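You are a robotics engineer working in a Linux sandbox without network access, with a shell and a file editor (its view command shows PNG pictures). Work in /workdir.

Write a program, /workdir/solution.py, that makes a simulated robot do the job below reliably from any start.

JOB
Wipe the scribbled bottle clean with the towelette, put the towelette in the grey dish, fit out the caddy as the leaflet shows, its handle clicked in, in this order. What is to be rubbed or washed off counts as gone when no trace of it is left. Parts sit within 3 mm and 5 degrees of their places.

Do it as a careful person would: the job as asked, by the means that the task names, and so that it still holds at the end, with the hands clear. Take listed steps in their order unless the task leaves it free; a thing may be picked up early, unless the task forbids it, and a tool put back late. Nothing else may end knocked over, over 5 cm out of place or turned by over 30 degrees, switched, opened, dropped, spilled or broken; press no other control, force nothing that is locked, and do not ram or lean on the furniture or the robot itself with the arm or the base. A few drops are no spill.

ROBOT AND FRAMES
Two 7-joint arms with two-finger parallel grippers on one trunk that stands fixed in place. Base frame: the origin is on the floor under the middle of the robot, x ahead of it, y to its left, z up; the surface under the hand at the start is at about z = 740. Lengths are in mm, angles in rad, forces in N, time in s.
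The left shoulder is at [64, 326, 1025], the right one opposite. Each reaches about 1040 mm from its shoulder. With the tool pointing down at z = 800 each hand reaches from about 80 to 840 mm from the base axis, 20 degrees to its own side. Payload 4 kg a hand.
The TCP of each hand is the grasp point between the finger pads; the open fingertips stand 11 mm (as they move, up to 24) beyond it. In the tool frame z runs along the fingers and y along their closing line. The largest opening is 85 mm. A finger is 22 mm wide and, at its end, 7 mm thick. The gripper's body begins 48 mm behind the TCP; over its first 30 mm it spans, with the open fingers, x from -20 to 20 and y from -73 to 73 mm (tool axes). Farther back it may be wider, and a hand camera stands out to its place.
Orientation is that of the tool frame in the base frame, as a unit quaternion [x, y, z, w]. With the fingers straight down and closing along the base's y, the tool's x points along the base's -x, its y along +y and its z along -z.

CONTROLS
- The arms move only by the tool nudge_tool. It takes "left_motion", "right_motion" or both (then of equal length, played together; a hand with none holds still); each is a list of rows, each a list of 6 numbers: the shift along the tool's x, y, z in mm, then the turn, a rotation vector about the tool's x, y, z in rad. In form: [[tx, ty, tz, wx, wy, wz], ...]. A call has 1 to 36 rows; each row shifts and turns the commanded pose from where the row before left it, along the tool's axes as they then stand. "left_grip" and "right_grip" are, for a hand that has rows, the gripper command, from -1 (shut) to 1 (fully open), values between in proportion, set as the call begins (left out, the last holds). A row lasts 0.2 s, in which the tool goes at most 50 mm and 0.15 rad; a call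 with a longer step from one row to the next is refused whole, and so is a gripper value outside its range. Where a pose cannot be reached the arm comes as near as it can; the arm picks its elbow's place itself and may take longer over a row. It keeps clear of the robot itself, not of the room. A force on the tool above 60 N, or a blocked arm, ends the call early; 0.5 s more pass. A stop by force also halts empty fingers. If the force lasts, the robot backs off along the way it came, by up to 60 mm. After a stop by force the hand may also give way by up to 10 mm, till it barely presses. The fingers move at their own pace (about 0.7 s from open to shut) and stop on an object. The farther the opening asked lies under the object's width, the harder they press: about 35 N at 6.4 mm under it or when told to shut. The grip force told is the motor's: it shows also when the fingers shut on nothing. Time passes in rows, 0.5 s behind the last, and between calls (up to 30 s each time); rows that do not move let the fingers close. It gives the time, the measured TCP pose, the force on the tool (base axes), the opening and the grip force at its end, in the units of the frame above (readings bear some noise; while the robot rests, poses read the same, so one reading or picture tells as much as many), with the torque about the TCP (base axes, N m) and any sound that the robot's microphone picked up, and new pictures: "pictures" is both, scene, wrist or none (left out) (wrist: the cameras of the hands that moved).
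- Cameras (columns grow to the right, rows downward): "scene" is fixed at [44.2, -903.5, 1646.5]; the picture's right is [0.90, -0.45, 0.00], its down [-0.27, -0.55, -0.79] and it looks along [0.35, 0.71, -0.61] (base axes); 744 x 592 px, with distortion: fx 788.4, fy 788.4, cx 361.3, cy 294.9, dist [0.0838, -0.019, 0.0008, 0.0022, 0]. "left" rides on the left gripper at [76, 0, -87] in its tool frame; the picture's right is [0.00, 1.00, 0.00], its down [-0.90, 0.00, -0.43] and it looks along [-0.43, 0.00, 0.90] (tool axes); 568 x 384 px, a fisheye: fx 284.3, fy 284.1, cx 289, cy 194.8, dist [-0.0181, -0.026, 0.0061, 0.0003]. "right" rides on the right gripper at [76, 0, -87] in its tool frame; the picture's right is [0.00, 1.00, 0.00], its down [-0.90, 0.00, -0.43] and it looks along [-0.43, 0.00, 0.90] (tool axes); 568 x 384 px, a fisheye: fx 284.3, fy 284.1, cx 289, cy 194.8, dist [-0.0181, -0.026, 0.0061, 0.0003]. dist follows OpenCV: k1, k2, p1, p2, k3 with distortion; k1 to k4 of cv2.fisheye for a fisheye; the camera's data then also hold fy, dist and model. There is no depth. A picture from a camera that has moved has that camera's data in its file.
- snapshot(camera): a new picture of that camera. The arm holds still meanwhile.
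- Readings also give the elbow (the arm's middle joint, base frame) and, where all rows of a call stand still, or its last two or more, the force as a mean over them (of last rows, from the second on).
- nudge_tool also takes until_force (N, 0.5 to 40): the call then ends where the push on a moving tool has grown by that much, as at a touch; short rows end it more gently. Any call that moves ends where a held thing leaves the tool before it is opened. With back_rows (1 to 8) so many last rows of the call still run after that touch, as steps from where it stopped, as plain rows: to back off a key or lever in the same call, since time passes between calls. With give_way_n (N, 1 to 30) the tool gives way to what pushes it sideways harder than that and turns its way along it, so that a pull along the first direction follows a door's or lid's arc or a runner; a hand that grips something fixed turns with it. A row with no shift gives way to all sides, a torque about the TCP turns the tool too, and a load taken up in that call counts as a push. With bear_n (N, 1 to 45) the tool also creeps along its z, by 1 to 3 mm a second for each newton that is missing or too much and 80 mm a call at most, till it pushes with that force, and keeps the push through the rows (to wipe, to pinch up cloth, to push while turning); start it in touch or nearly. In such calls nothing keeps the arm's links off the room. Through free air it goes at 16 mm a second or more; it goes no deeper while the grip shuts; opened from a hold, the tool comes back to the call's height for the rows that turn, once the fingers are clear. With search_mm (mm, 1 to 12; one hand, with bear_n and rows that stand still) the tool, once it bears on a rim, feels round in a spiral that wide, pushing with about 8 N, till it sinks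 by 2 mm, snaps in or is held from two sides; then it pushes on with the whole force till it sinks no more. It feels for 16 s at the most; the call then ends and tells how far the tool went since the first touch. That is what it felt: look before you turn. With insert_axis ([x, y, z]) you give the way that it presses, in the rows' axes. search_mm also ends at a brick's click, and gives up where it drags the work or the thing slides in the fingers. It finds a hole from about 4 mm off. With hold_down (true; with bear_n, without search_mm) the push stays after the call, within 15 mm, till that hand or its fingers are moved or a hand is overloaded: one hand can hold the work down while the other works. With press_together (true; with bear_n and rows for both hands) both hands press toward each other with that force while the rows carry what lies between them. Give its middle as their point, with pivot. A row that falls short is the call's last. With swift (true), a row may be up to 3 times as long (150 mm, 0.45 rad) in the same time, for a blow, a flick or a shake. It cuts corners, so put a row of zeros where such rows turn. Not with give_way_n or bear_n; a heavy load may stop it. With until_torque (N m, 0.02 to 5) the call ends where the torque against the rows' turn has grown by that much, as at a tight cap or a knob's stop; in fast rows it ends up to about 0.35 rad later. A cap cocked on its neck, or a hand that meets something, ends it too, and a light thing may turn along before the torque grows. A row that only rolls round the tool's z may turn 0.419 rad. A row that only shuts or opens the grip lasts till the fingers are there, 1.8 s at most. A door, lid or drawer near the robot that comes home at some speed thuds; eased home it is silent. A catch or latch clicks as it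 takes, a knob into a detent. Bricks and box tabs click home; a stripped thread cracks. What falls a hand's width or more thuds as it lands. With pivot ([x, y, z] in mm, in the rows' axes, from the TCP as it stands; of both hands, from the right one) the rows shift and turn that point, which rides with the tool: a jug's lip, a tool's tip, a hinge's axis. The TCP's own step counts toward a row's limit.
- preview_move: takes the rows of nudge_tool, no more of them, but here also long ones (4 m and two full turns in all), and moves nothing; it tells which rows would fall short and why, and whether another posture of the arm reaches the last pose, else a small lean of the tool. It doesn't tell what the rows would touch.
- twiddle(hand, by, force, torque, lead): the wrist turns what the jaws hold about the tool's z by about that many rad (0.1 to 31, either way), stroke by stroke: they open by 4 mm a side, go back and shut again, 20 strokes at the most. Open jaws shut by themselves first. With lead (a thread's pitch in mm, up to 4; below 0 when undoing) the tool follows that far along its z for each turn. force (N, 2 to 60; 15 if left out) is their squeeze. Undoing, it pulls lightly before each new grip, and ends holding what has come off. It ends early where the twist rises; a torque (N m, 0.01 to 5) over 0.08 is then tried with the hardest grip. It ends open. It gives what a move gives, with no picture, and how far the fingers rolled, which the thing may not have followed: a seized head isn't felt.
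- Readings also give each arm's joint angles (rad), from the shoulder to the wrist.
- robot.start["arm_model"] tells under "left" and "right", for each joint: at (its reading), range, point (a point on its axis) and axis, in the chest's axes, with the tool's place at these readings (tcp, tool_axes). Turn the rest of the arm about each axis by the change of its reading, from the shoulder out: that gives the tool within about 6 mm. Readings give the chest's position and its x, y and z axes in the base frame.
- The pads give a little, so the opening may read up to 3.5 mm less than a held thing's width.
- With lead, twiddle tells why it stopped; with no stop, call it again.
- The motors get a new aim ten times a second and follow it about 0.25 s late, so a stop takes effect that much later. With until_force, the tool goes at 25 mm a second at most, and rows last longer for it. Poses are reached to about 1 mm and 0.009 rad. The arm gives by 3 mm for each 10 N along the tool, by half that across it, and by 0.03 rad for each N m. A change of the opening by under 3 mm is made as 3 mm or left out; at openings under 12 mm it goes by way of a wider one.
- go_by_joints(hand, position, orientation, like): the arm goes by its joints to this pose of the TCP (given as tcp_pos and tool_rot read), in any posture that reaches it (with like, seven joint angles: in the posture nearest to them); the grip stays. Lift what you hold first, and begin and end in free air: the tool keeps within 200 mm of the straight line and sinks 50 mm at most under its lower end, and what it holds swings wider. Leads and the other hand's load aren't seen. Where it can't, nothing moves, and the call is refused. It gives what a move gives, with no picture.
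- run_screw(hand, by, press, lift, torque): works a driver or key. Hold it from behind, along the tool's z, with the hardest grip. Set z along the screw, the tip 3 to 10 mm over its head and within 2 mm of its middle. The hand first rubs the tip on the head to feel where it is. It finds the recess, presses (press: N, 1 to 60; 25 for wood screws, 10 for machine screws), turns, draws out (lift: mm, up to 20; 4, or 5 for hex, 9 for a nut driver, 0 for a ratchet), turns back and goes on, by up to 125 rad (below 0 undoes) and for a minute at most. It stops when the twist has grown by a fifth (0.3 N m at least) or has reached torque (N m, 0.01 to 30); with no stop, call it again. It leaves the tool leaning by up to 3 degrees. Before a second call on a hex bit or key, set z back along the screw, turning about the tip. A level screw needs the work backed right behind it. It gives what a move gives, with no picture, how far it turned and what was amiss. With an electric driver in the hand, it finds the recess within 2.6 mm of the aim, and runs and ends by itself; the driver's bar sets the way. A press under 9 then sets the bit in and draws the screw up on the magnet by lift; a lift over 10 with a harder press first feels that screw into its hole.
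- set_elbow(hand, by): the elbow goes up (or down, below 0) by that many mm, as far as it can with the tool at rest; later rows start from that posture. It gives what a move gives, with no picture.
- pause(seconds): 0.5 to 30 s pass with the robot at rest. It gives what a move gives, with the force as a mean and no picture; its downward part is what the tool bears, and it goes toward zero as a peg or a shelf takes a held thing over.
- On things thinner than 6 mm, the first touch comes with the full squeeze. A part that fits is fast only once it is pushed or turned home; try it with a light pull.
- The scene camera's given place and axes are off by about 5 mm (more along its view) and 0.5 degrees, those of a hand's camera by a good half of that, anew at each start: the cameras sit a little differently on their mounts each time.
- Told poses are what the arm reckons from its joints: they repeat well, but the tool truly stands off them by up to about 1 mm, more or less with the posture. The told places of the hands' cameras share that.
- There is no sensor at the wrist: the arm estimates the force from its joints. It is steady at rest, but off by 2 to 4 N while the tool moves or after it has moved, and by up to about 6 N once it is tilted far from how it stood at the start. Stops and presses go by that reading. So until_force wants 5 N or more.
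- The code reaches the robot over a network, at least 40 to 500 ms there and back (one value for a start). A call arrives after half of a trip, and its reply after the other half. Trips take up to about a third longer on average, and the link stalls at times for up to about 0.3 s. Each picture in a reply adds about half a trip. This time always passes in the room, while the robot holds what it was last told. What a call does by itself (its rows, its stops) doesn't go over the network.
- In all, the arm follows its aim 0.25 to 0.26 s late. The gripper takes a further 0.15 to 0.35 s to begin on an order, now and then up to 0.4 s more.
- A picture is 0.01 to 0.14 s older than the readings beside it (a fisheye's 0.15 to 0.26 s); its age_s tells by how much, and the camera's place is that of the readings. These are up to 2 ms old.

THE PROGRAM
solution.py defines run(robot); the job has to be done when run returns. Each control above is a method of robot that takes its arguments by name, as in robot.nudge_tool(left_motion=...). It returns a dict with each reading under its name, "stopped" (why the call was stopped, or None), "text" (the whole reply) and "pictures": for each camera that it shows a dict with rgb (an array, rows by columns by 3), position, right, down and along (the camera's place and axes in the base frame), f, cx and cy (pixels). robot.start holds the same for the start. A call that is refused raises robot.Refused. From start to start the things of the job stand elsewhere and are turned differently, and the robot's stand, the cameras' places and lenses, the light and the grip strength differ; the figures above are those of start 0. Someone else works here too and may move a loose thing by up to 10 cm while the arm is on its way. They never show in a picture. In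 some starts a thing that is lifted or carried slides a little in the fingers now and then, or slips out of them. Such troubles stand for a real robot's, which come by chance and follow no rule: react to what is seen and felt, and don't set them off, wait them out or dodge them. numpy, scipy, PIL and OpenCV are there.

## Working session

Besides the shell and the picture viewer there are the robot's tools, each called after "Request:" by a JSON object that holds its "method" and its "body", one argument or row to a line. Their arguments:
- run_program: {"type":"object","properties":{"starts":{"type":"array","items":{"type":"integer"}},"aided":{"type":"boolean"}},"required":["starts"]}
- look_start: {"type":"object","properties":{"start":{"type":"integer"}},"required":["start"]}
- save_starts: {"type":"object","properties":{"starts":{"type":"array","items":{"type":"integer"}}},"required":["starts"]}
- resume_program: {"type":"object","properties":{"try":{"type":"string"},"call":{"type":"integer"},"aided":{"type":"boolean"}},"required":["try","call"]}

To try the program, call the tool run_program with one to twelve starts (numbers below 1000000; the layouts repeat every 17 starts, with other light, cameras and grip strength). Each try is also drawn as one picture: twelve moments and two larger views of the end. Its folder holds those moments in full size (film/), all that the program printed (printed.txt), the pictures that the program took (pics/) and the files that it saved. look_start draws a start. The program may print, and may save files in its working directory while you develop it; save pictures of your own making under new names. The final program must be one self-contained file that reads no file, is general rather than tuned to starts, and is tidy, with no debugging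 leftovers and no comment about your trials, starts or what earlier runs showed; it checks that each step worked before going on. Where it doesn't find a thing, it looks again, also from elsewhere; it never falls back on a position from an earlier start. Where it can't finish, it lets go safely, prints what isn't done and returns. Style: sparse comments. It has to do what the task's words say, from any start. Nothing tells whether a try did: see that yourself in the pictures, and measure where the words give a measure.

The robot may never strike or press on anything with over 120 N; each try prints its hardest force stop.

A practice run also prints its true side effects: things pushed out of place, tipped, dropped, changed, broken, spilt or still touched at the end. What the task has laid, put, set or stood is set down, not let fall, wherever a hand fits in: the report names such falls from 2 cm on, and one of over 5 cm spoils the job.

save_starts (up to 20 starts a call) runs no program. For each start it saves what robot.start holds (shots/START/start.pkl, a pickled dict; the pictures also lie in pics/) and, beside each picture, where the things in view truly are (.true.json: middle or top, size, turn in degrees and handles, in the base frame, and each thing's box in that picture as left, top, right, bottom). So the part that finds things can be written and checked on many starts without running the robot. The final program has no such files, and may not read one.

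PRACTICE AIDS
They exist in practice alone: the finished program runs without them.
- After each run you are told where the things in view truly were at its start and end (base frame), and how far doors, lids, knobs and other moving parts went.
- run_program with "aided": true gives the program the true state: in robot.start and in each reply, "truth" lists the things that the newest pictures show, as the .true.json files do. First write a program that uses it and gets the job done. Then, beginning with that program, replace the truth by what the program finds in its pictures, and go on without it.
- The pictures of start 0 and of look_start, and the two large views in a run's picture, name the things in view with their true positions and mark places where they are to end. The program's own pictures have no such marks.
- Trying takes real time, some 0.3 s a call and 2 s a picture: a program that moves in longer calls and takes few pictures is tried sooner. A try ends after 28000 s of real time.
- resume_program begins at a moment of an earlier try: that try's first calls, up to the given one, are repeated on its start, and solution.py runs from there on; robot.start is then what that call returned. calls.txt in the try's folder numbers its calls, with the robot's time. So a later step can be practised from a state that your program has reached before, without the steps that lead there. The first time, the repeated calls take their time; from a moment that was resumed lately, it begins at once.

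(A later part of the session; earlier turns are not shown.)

View /tmp/a.png

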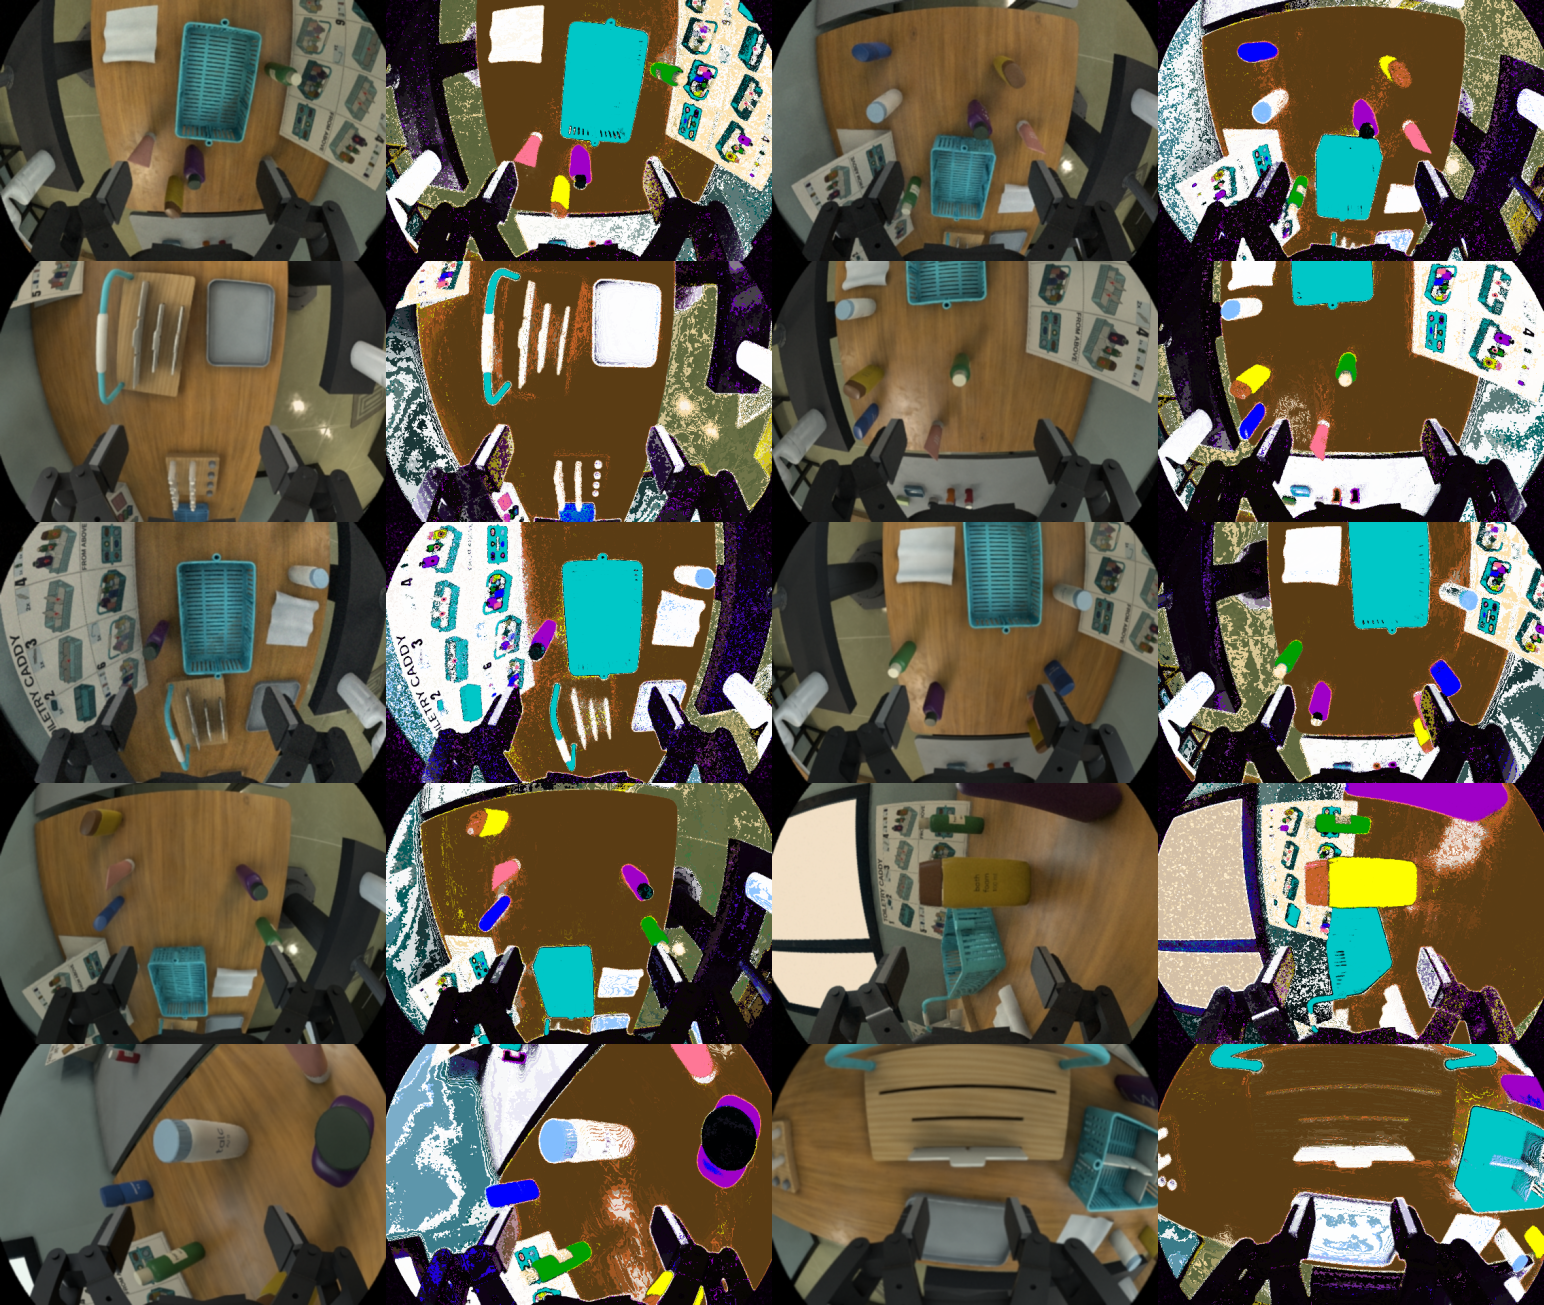

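```bash
cd /workdir && ls dev dev/src && wc -l dev/src/* && cat dev/src/00_geom.py
```

```text
dev:
aid.py
base.py
e1.py
e2.py
e3.py
e4.py
e5.py
e6.py
hook.py
lab.py
logs.py
mont.py
ortho.py
showclass.py
src
train.py

dev/src:
00_geom.py
10_motion.py
20_things.py
25_palette.py
30_vision.py
  140 dev/src/00_geom.py
  305 dev/src/10_motion.py
  188 dev/src/20_things.py
   30 dev/src/25_palette.py
  127 dev/src/30_vision.py
  790 total
"""Wipes the scribbled bottle, puts the towelette away and fits out the toiletry caddy."""
import math

import cv2
import numpy as np
from scipy import ndimage
from scipy.sparse.csgraph import dijkstra
from scipy.spatial.transform import Rotation

TABLE = 740.0
UP = np.array([0.0, 0.0, 1.0])
DOWN = np.diag([-1.0, 1.0, -1.0, 1.0])


class Trouble(Exception):
    """A step did not work; it may be tried again."""


class GiveUp(Exception):
    """The job cannot be finished."""


# ---------------------------------------------------------------- geometry

def unit(v):
    v = np.asarray(v, float)
    return v / np.maximum(np.linalg.norm(v, axis=-1, keepdims=True), 1e-12)


def wrap(angle, period=2 * math.pi):
    return (angle + period / 2) % period - period / 2


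def shift(x, y=None, z=None):
    T = np.eye(4)
    T[:3, 3] = x if y is None else (x, y, z)
    return T


def turn(x, y=None, z=None):
    T = np.eye(4)
    T[:3, :3] = cv2.Rodrigues(np.array(x if y is None else (x, y, z), float))[0]
    return T


def upright(x, y, z, yaw):
    return shift(x, y, z) @ turn(0, 0, yaw)


def frame(point, x, z):
    T = shift(point)
    T[:3, :3] = np.c_[x, np.cross(z, x), z]
    return T


def stacked(rotations, points):
    poses = np.tile(np.eye(4), (len(points), 1, 1))
    poses[:, :3, :3], poses[:, :3, 3] = rotations.as_matrix(), points
    return poses


def inverse(T):
    out = np.eye(4)
    out[:3, :3] = T[:3, :3].T
    out[:3, 3] = -T[:3, :3].T @ T[:3, 3]
    return out


def carry(T, points):
    """Points carried by a pose, or by each of a stack of poses."""
    points = np.asarray(points, float)
    if T.ndim == 2:
        return points @ T[:3, :3].T + T[:3, 3]
    return points @ T[:, :3, :3].transpose(0, 2, 1) + T[:, None, :3, 3]


def rotvec(T):
    return Rotation.from_matrix(T[..., :3, :3]).as_rotvec()


def gap(A, B):
    """Distance and angle between two poses."""
    D = inverse(A) @ B
    return np.linalg.norm(D[:3, 3]), np.linalg.norm(rotvec(D))


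def raised(T, dz):
    return shift(0, 0, dz) @ T


def turned_in_place(T, vector):
    return shift(T[:3, 3]) @ turn(vector) @ shift(-T[:3, 3]) @ T


def between(A, B, t):
    out = A @ turn(t * rotvec(inverse(A) @ B))
    out[:3, 3] = A[:3, 3] + t * (B[:3, 3] - A[:3, 3])
    return out


def lean_and_yaw(T):
    """Splits an orientation into a yaw and, after it, a turn about a level axis."""
    axis = np.cross(UP, T[:3, 2])
    lean = unit(axis) * math.atan2(np.linalg.norm(axis), T[2, 2])
    rest = turn(-lean) @ T
    return lean, math.atan2(rest[1, 0], rest[0, 0])


def yaw_of(T):
    return lean_and_yaw(T)[1]


def tilt_of(T):
    return math.acos(np.clip(T[2, 2], -1, 1))


def heading(angle):
    return np.array([math.cos(angle), math.sin(angle), 0.0])


def hanging(point, yaw, lean=(0, 0, 0)):
    """A tool pose: fingers down, turned by yaw, then leant."""
    return shift(point) @ turn(lean) @ turn(0, 0, yaw) @ DOWN


def box_distance(points, box):
    """Signed distance to a box (middle, half sizes, radius of its upright edges)."""
    middle, half, radius = box
    q = np.abs(points - middle) - half
    flat = q[..., :2] + radius
    side = np.linalg.norm(np.maximum(flat, 0), axis=-1) + np.minimum(flat.max(-1), 0) - radius
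    top = q[..., 2]
    return np.hypot(np.maximum(side, 0), np.maximum(top, 0)) + np.minimum(np.maximum(side, top), 0)


def block(x, y, z, radius=0.0):
    """A box from its ranges along the three axes."""
    low, high = np.array([x, y, z], float).T
    return (low + high) / 2, (high - low) / 2, radius
```

```bash
cd /workdir && cat dev/src/10_motion.py
```

```text
# ---------------------------------------------------------------- the arms

UPPER_ARM, FOREARM, HAND_LENGTH = 420.8, 314.5, 309.5
FULL_OPENING = 85.3
ROW_MM, ROW_RAD = 47.0, 0.142


def tip_reach(opening):
    """How far the fingertips stand beyond the TCP."""
    return math.sqrt(57.15 ** 2 - (opening / 2 - 5.1) ** 2) - 32.0


def hand_balls(opening):
    """Balls (x, y, z, radius) that fill the gripper, its camera and the wrist."""
    w, tip = opening / 2, tip_reach(opening)
    knuckle = np.array([w + 23, tip - 49])
    crank = np.array([np.interp(opening, (0, 38, 85), v) for v in ((55, 61, 62), (-63, -71, -85))])
    finger = [(x, w + 3.5, tip - 3.5, 3.5) for x in (-7.5, 0, 7.5)]
    finger += [(x, w + 6.5, tip - s, 6.5) for x in (-5, 5) for s in (12, 20, 28, 36)]
    finger += [(x, *(knuckle + t * (crank - knuckle)), 8.5) for x in (-4, 4) for t in (0, .33, .66, 1)]
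    finger += [(x, w + 9 + t * (4 - w), tip - 46 - t * (tip + 38), 8) for x in (-10, 10) for t in (0, .3, .6)]
    finger += [(0, 12, -63, 15), (0, 22, -84, 20), (0, 24, -116, 14), (21, 12, -116, 14), (-21, 12, -116, 14),
               (62, 28, -157, 22)]
    middle = [(82, 0, -99, 20), (52, 0, -116, 11), (62, 0, -157, 22), (-42, 0, -98, 21), (0, 0, -135, 39),
              (0, 0, -172, 41), (0, 0, -212, 41), (0, 0, -255, 46), (0, 0, -305, 55)]
    finger = np.array(finger)
    return np.vstack([finger, finger * (1, -1, 1, 1), middle])


def limb_balls(shoulder, elbow, wrist):
    steps = np.linspace(0, 1, 6)[:-1, None]
    points = np.concatenate([a[..., None, :] + steps * (b - a)[..., None, :]
                             for a, b in ((np.broadcast_to(shoulder, elbow.shape), elbow), (elbow, wrist))], -2)
    return points, np.full(points.shape[-2], 58.0)


def posture(shoulder, poses):
    """Wrist, elbow (raised), reach, wrist bend and wrist roll for a stack of tool poses."""
    z = poses[:, :3, 2]
    wrist = poses[:, :3, 3] - HAND_LENGTH * z
    reach = np.linalg.norm(wrist - shoulder, axis=1)
    out = (wrist - shoulder) / reach[:, None]
    span = np.minimum(reach, UPPER_ARM + FOREARM - 0.1)
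    along = (UPPER_ARM ** 2 - FOREARM ** 2 + span ** 2) / (2 * span)
    height = np.sqrt(np.maximum(UPPER_ARM ** 2 - along ** 2, 0))
    elbow = shoulder + along[:, None] * out + height[:, None] * unit(UP - out * out[:, 2:])
    fore = np.einsum('ni,nij->nj', unit(wrist - elbow), poses[:, :3, :3])
    return wrist, elbow, reach, np.arccos(np.clip(fore[:, 2], -1, 1)), np.arctan2(fore[:, 1], fore[:, 0])


def resampled(keys, speed=1.0):
    """One pose a row along a chain of poses, eased in and out."""
    lengths = [max(d / ROW_MM, a / ROW_RAD) for d, a in (gap(A, B) for A, B in zip(keys, keys[1:]))]
    marks = np.concatenate([[0], np.cumsum(lengths)])
    steps = []
    while sum(steps) < marks[-1] or not steps:
        n = len(steps) + 1
        steps = [min(speed, 0.3 * (min(i, n - 1 - i) + 1)) for i in range(n)]
    poses = []
    for s in np.cumsum(steps) * marks[-1] / sum(steps):
        i = min(np.searchsorted(marks, s, side='right') - 1, len(lengths) - 1)
        poses.append(between(keys[i], keys[i + 1], min((s - marks[i]) / max(lengths[i], 1e-9), 1.0)))
    return poses


def state_of(T):
    """A tool pose as position, yaw and the lean in the yawed frame."""
    lean, yaw = lean_and_yaw(T @ DOWN)
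    return np.array([*T[:3, 3], yaw, *carry(turn(0, 0, -yaw), lean)[:2]])


def poses_of(states):
    spins = Rotation.from_rotvec(states[:, 3:4] * UP) * Rotation.from_rotvec(np.c_[states[:, 4:], np.zeros(len(states))])
    return stacked(spins, states[:, :3]) @ DOWN


class Hand:
    """One arm: readings, moves, and the search for free ways."""

    def __init__(self, cell, side):
        self.cell, self.side = cell, side
        start = cell.robot.start
        foot = start['arm_model'][side]['point'][0]
        self.shoulder = np.array(start['chest position']) + (foot[0], foot[1], 0)
        self.sign = 1 if side == 'left' else -1
        self.aim = self.at
        self.load = None
        self.grasp = None
        self.busy = False

    def reading(self, name):
        return self.cell.reply[f'{self.side}_{name}']

    @property
    def at(self):
        T = shift(self.reading('tcp_pos'))
        T[:3, :3] = Rotation.from_quat(self.reading('tool_rot')).as_matrix()
        return T

    @property
    def opening(self):
        return self.reading('opening')

    @property
    def force(self):
        return np.array(self.reading('wrist_force'))

    @property
    def other(self):
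        return self.cell.right if self.side == 'left' else self.cell.left

    def bearing(self, point):
        return math.atan2(point[1] - self.shoulder[1], point[0] - self.shoulder[0])

    def send(self, poses, width=None, **options):
        """Runs one row for each pose. Returns why it stopped, if it did."""
        for first in range(0, len(poses), 36):
            rows = []
            for T in poses[first:first + 36]:
                step = inverse(self.aim) @ T
                rows.append([round(float(v), 5) for v in (*step[:3, 3], *rotvec(step))])
                self.aim = T
            order = {f'{self.side}_motion': rows}
            if width is not None:
                order[f'{self.side}_grip'] = float(np.clip(2 * width / FULL_OPENING - 1, -1, 1))
            reply = self.cell.call('nudge_tool', **order, **options)
            why = reply['stopped'] or ('out of reach' in reply['text'] and 'out of reach')
            distance, angle = gap(self.aim, self.at)
            if why or distance > 2.2 or angle > 0.02:
                self.aim = self.at
            if why:
                return why
        return None

    def line(self, *keys, speed=1.0, **options):
        """Goes straight from pose to pose, slowing down at each."""
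        legs = zip((self.aim, *keys), keys)
        return self.send([T for leg in legs for T in resampled(leg, speed)], **options)

    def move(self, *keys, **options):
        why = self.line(*keys, **options)
        if why:
            raise Trouble(f'the {self.side} hand was stopped: {why}')

    def grip(self, width):
        self.send([self.aim], width)

    def settle(self, goal, mm=0.7, rad=0.005, tries=4):
        """Corrects the pose until the reading is that near to the goal."""
        for _ in range(tries):
            distance, angle = gap(self.at, goal)
            if distance <= mm and angle <= rad:
                return
            self.aim = between(self.aim, self.at, 0.5) if distance > 1.2 or angle > 0.009 else self.aim
            self.line(goal)

    def raise_elbow(self, goal):
        """Goes to a pose by the joints, into the posture that the planning assumes."""
        _, _, _, bend, roll = posture(self.shoulder, goal[None])
        like = [-self.sign * self.bearing(goal[:3, 3]), 0.3, 0.0, 1.4, 0.0, bend[0], -self.sign * roll[0]]
        self.cell.call('go_by_joints', hand=self.side, position=goal[:3, 3].tolist(),
                       orientation=Rotation.from_matrix(goal[:3, :3]).as_quat().tolist(),
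                       like=[float(v) for v in like])
        self.aim = goal if gap(goal, self.at)[0] < 3 else self.at

    def balls(self):
        """Middles and radii of balls that fill this arm and its load as they stand."""
        T, hand = self.at, self.outline(self.opening, self.load, self.grasp)
        limb, radii = limb_balls(self.shoulder, np.array(self.reading('elbow')), carry(T, (0, 0, -HAND_LENGTH)))
        return np.vstack([carry(T, hand[:, :3]), limb]), np.concatenate([hand[:, 3], radii])

    @staticmethod
    def outline(opening, load=None, grasp=None):
        balls = hand_balls(opening)
        if load is None:
            return balls
        return np.vstack([balls, np.c_[carry(inverse(grasp), load.balls[:, :3]), load.balls[:, 3]]])

    def slack(self, poses):
        """How far each pose is from the arm's limits; below 0 it is beyond them."""
        _, _, reach, bend, roll = posture(self.shoulder, poses)
        return np.min([(729 - reach) / 100, (reach - 290) / 100, 1.97 - bend, bend - 0.3, 2.85 - np.abs(roll)], 0)

    def room(self, poses, opening, load=None, grasp=None, ignore=(), apart=25.0):
        """The free distance round the arm, and its load, at each pose. The other arm counts as so much nearer."""
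        balls = self.outline(opening, load, grasp)
        wrist, elbow = posture(self.shoulder, poses)[:2]
        limb, limb_radii = limb_balls(self.shoulder, elbow, wrist)
        points = np.concatenate([carry(poses, balls[:, :3]), limb], 1)
        radii = np.broadcast_to(np.concatenate([balls[:, 3], limb_radii]), points.shape[:2])
        points, radii = points.reshape(-1, 3), radii.ravel()
        free = np.minimum(self.cell.distance(points, radii, (load, self.other.load, *ignore)), 80.0)
        if apart is not None:
            middles, sizes = self.other.balls()
            squares = (points ** 2).sum(1)[:, None] + (middles ** 2).sum(1) - 2 * points @ middles.T
            free = np.minimum(free, (np.sqrt(np.maximum(squares, 0)) - sizes).min(1) - radii - apart)
        return free.reshape(len(poses), -1).min(1)

    def waypoints(self, a, ends, count):
        """States to go by: over both ends at several heights, and scattered along the way."""
        rng = np.random.default_rng(count)
        states = [np.r_[p[:2], z, q[3:]] for p in (a, ends[0]) for q in (a, *ends)
                  for z in (p[2] + 25, *np.arange(min(a[2], ends[0][2]) + 45, 1150, 45)) if z > p[2]]
        hub = self.shoulder + (390, -self.sign * 130, 0)
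        b = ends[rng.integers(len(ends), size=count)]
        share, turned, leant, drawn, rise = rng.random((5, count, 1))
        points = a[:3] + share * (b[:, :3] - a[:3]) + rng.normal(size=(count, 3)) * (90, 90, 0)
        points += drawn ** 3 * (hub - points) + rise ** 3 * (1150 - points[:, 2:]) * UP
        turns = a[3:] + turned * (b[:, 3:] - a[3:])
        turns[:, 1:] *= np.minimum(2 * leant, 1)
        turns[count // 2:] += rng.normal(size=(count - count // 2, 3)) * (0.6, 0.25, 0.25)
        return np.vstack([states, np.c_[points, turns]])

    def route(self, start, goal, opening, load=None, grasp=None, margin=14.0, apart=25.0):
        """The legs of a short free way within reach, low if something is carried, or None."""
        a, b = state_of(start), state_of(goal)
        spin = wrap(b[3] - a[3])
        ends = np.array([np.r_[b[:3], a[3] + s, b[4:]] for s in (spin, spin - math.copysign(2 * math.pi, spin))])
        tight = self.room(np.array([start, goal]), opening, load, grasp, apart=apart) - 1.5
        least = min(0.0, self.slack(np.array([start, goal])).min() - 0.02)

        def passable(poses):
            away = np.linalg.norm(poses[:, None, :3, 3] - (a[:3], b[:3]), axis=-1)
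            wanted = np.minimum((tight + 0.12 * away).min(1), margin)
            return self.room(poses, opening, load, grasp, apart=apart) >= wanted

        def leg(p, q):
            n = math.ceil(max(np.linalg.norm(q[:3] - p[:3]) / 16, np.linalg.norm(q[3:] - p[3:]) / 0.09, 1))
            poses = poses_of(np.linspace(p, q, n + 1))
            if self.slack(poses).min() < least or np.abs(np.diff(posture(self.shoulder, poses)[4])).max() > 1:
                return None
            return poses if passable(poses[n // 8::max(n // 4, 1)]).all() and passable(poses).all() else None

        direct = leg(a, ends[0])
        if direct is not None:
            return [direct]
        for count in (70, 260):
            states = self.waypoints(a, ends, count)
            states = states[self.slack(poses_of(states)) >= least]
            states = np.vstack([a, ends, states[passable(poses_of(states))] if len(states) else states])
            length = np.linalg.norm(states[:, None, :3] - states[:, :3], axis=-1) / ROW_MM
            angle = np.linalg.norm(states[:, None, 3:] - states[:, 3:], axis=-1) / ROW_RAD
            height = np.maximum(states[:, 2] - min(a[2], b[2]), 0) * (load is not None) / 160
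            cost = (np.maximum(length, angle) + 0.3 * length) * (1 + height + height[:, None]) + 1.5
            legs = {}
            while len(legs) < 3 * count:
                total, before = dijkstra(cost, indices=0, return_predecessors=True)
                chain = [1 + int(total[2] < total[1])]
                if not np.isfinite(total[chain[0]]):
                    break
                while chain[0]:
                    chain.insert(0, before[chain[0]])
                steps = list(zip(chain, chain[1:]))
                for i, j in steps:
                    if (i, j) not in legs:
                        legs[i, j] = leg(states[i], states[j])
                    if legs[i, j] is None:
                        cost[i, j] = cost[j, i] = 0
                        break
                else:
                    return [legs[step] for step in steps]
        return None

    def travel(self, goal, width=None, speed=1.0, margin=14.0):
        """Goes to a pose along a free way; the other arm makes room unless it is at work."""
        burden = max(self.opening, width or 0), self.load, self.grasp
        apart = 0.0 if self.other.busy else 25.0
        can_yield = not (self.other.busy or self.other.parked)
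        cramped = self.room(goal[None], *burden)[0] < min(margin, self.room(goal[None], *burden, apart=None)[0])
        way = None if cramped and can_yield else self.route(self.aim, goal, *burden, margin, apart)
        if way is None and can_yield:
            self.other.park()
            way = self.route(self.aim, goal, *burden, margin, apart)
        if way is None:
            raise Trouble(f'no free way for the {self.side} hand')
        self.follow(way, width, speed)

    def follow(self, way, width=None, speed=1.0):
        why = self.send([T for leg in way for T in resampled(leg, speed)], width)
        if why:
            raise Trouble(f'the {self.side} hand was stopped: {why}')

    @property
    def rest(self):
        return hanging(self.shoulder + (370, self.sign * 130, 45), -self.sign * 1.6)

    @property
    def parked(self):
        return np.linalg.norm(self.at[:3, 3] - self.rest[:3, 3]) < 30

    def park(self):
        if self.parked:
            return
        point = self.rest[:3, 3]
        roll = posture(self.shoulder, self.aim[None])[4][0]
        goals = [hanging(point, self.bearing(point) + math.pi + float(np.clip(roll, -2, 2)))]
        if self.load is not None:
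            goals.insert(0, shift(point - self.aim[:3, 3]) @ self.aim)
        for goal in goals:
            way = self.slack(goal[None])[0] > 0 and self.route(self.aim, goal, self.opening, self.load, self.grasp)
            if way:
                return self.follow(way)
        raise Trouble(f'the {self.side} hand cannot get out of the way')
```

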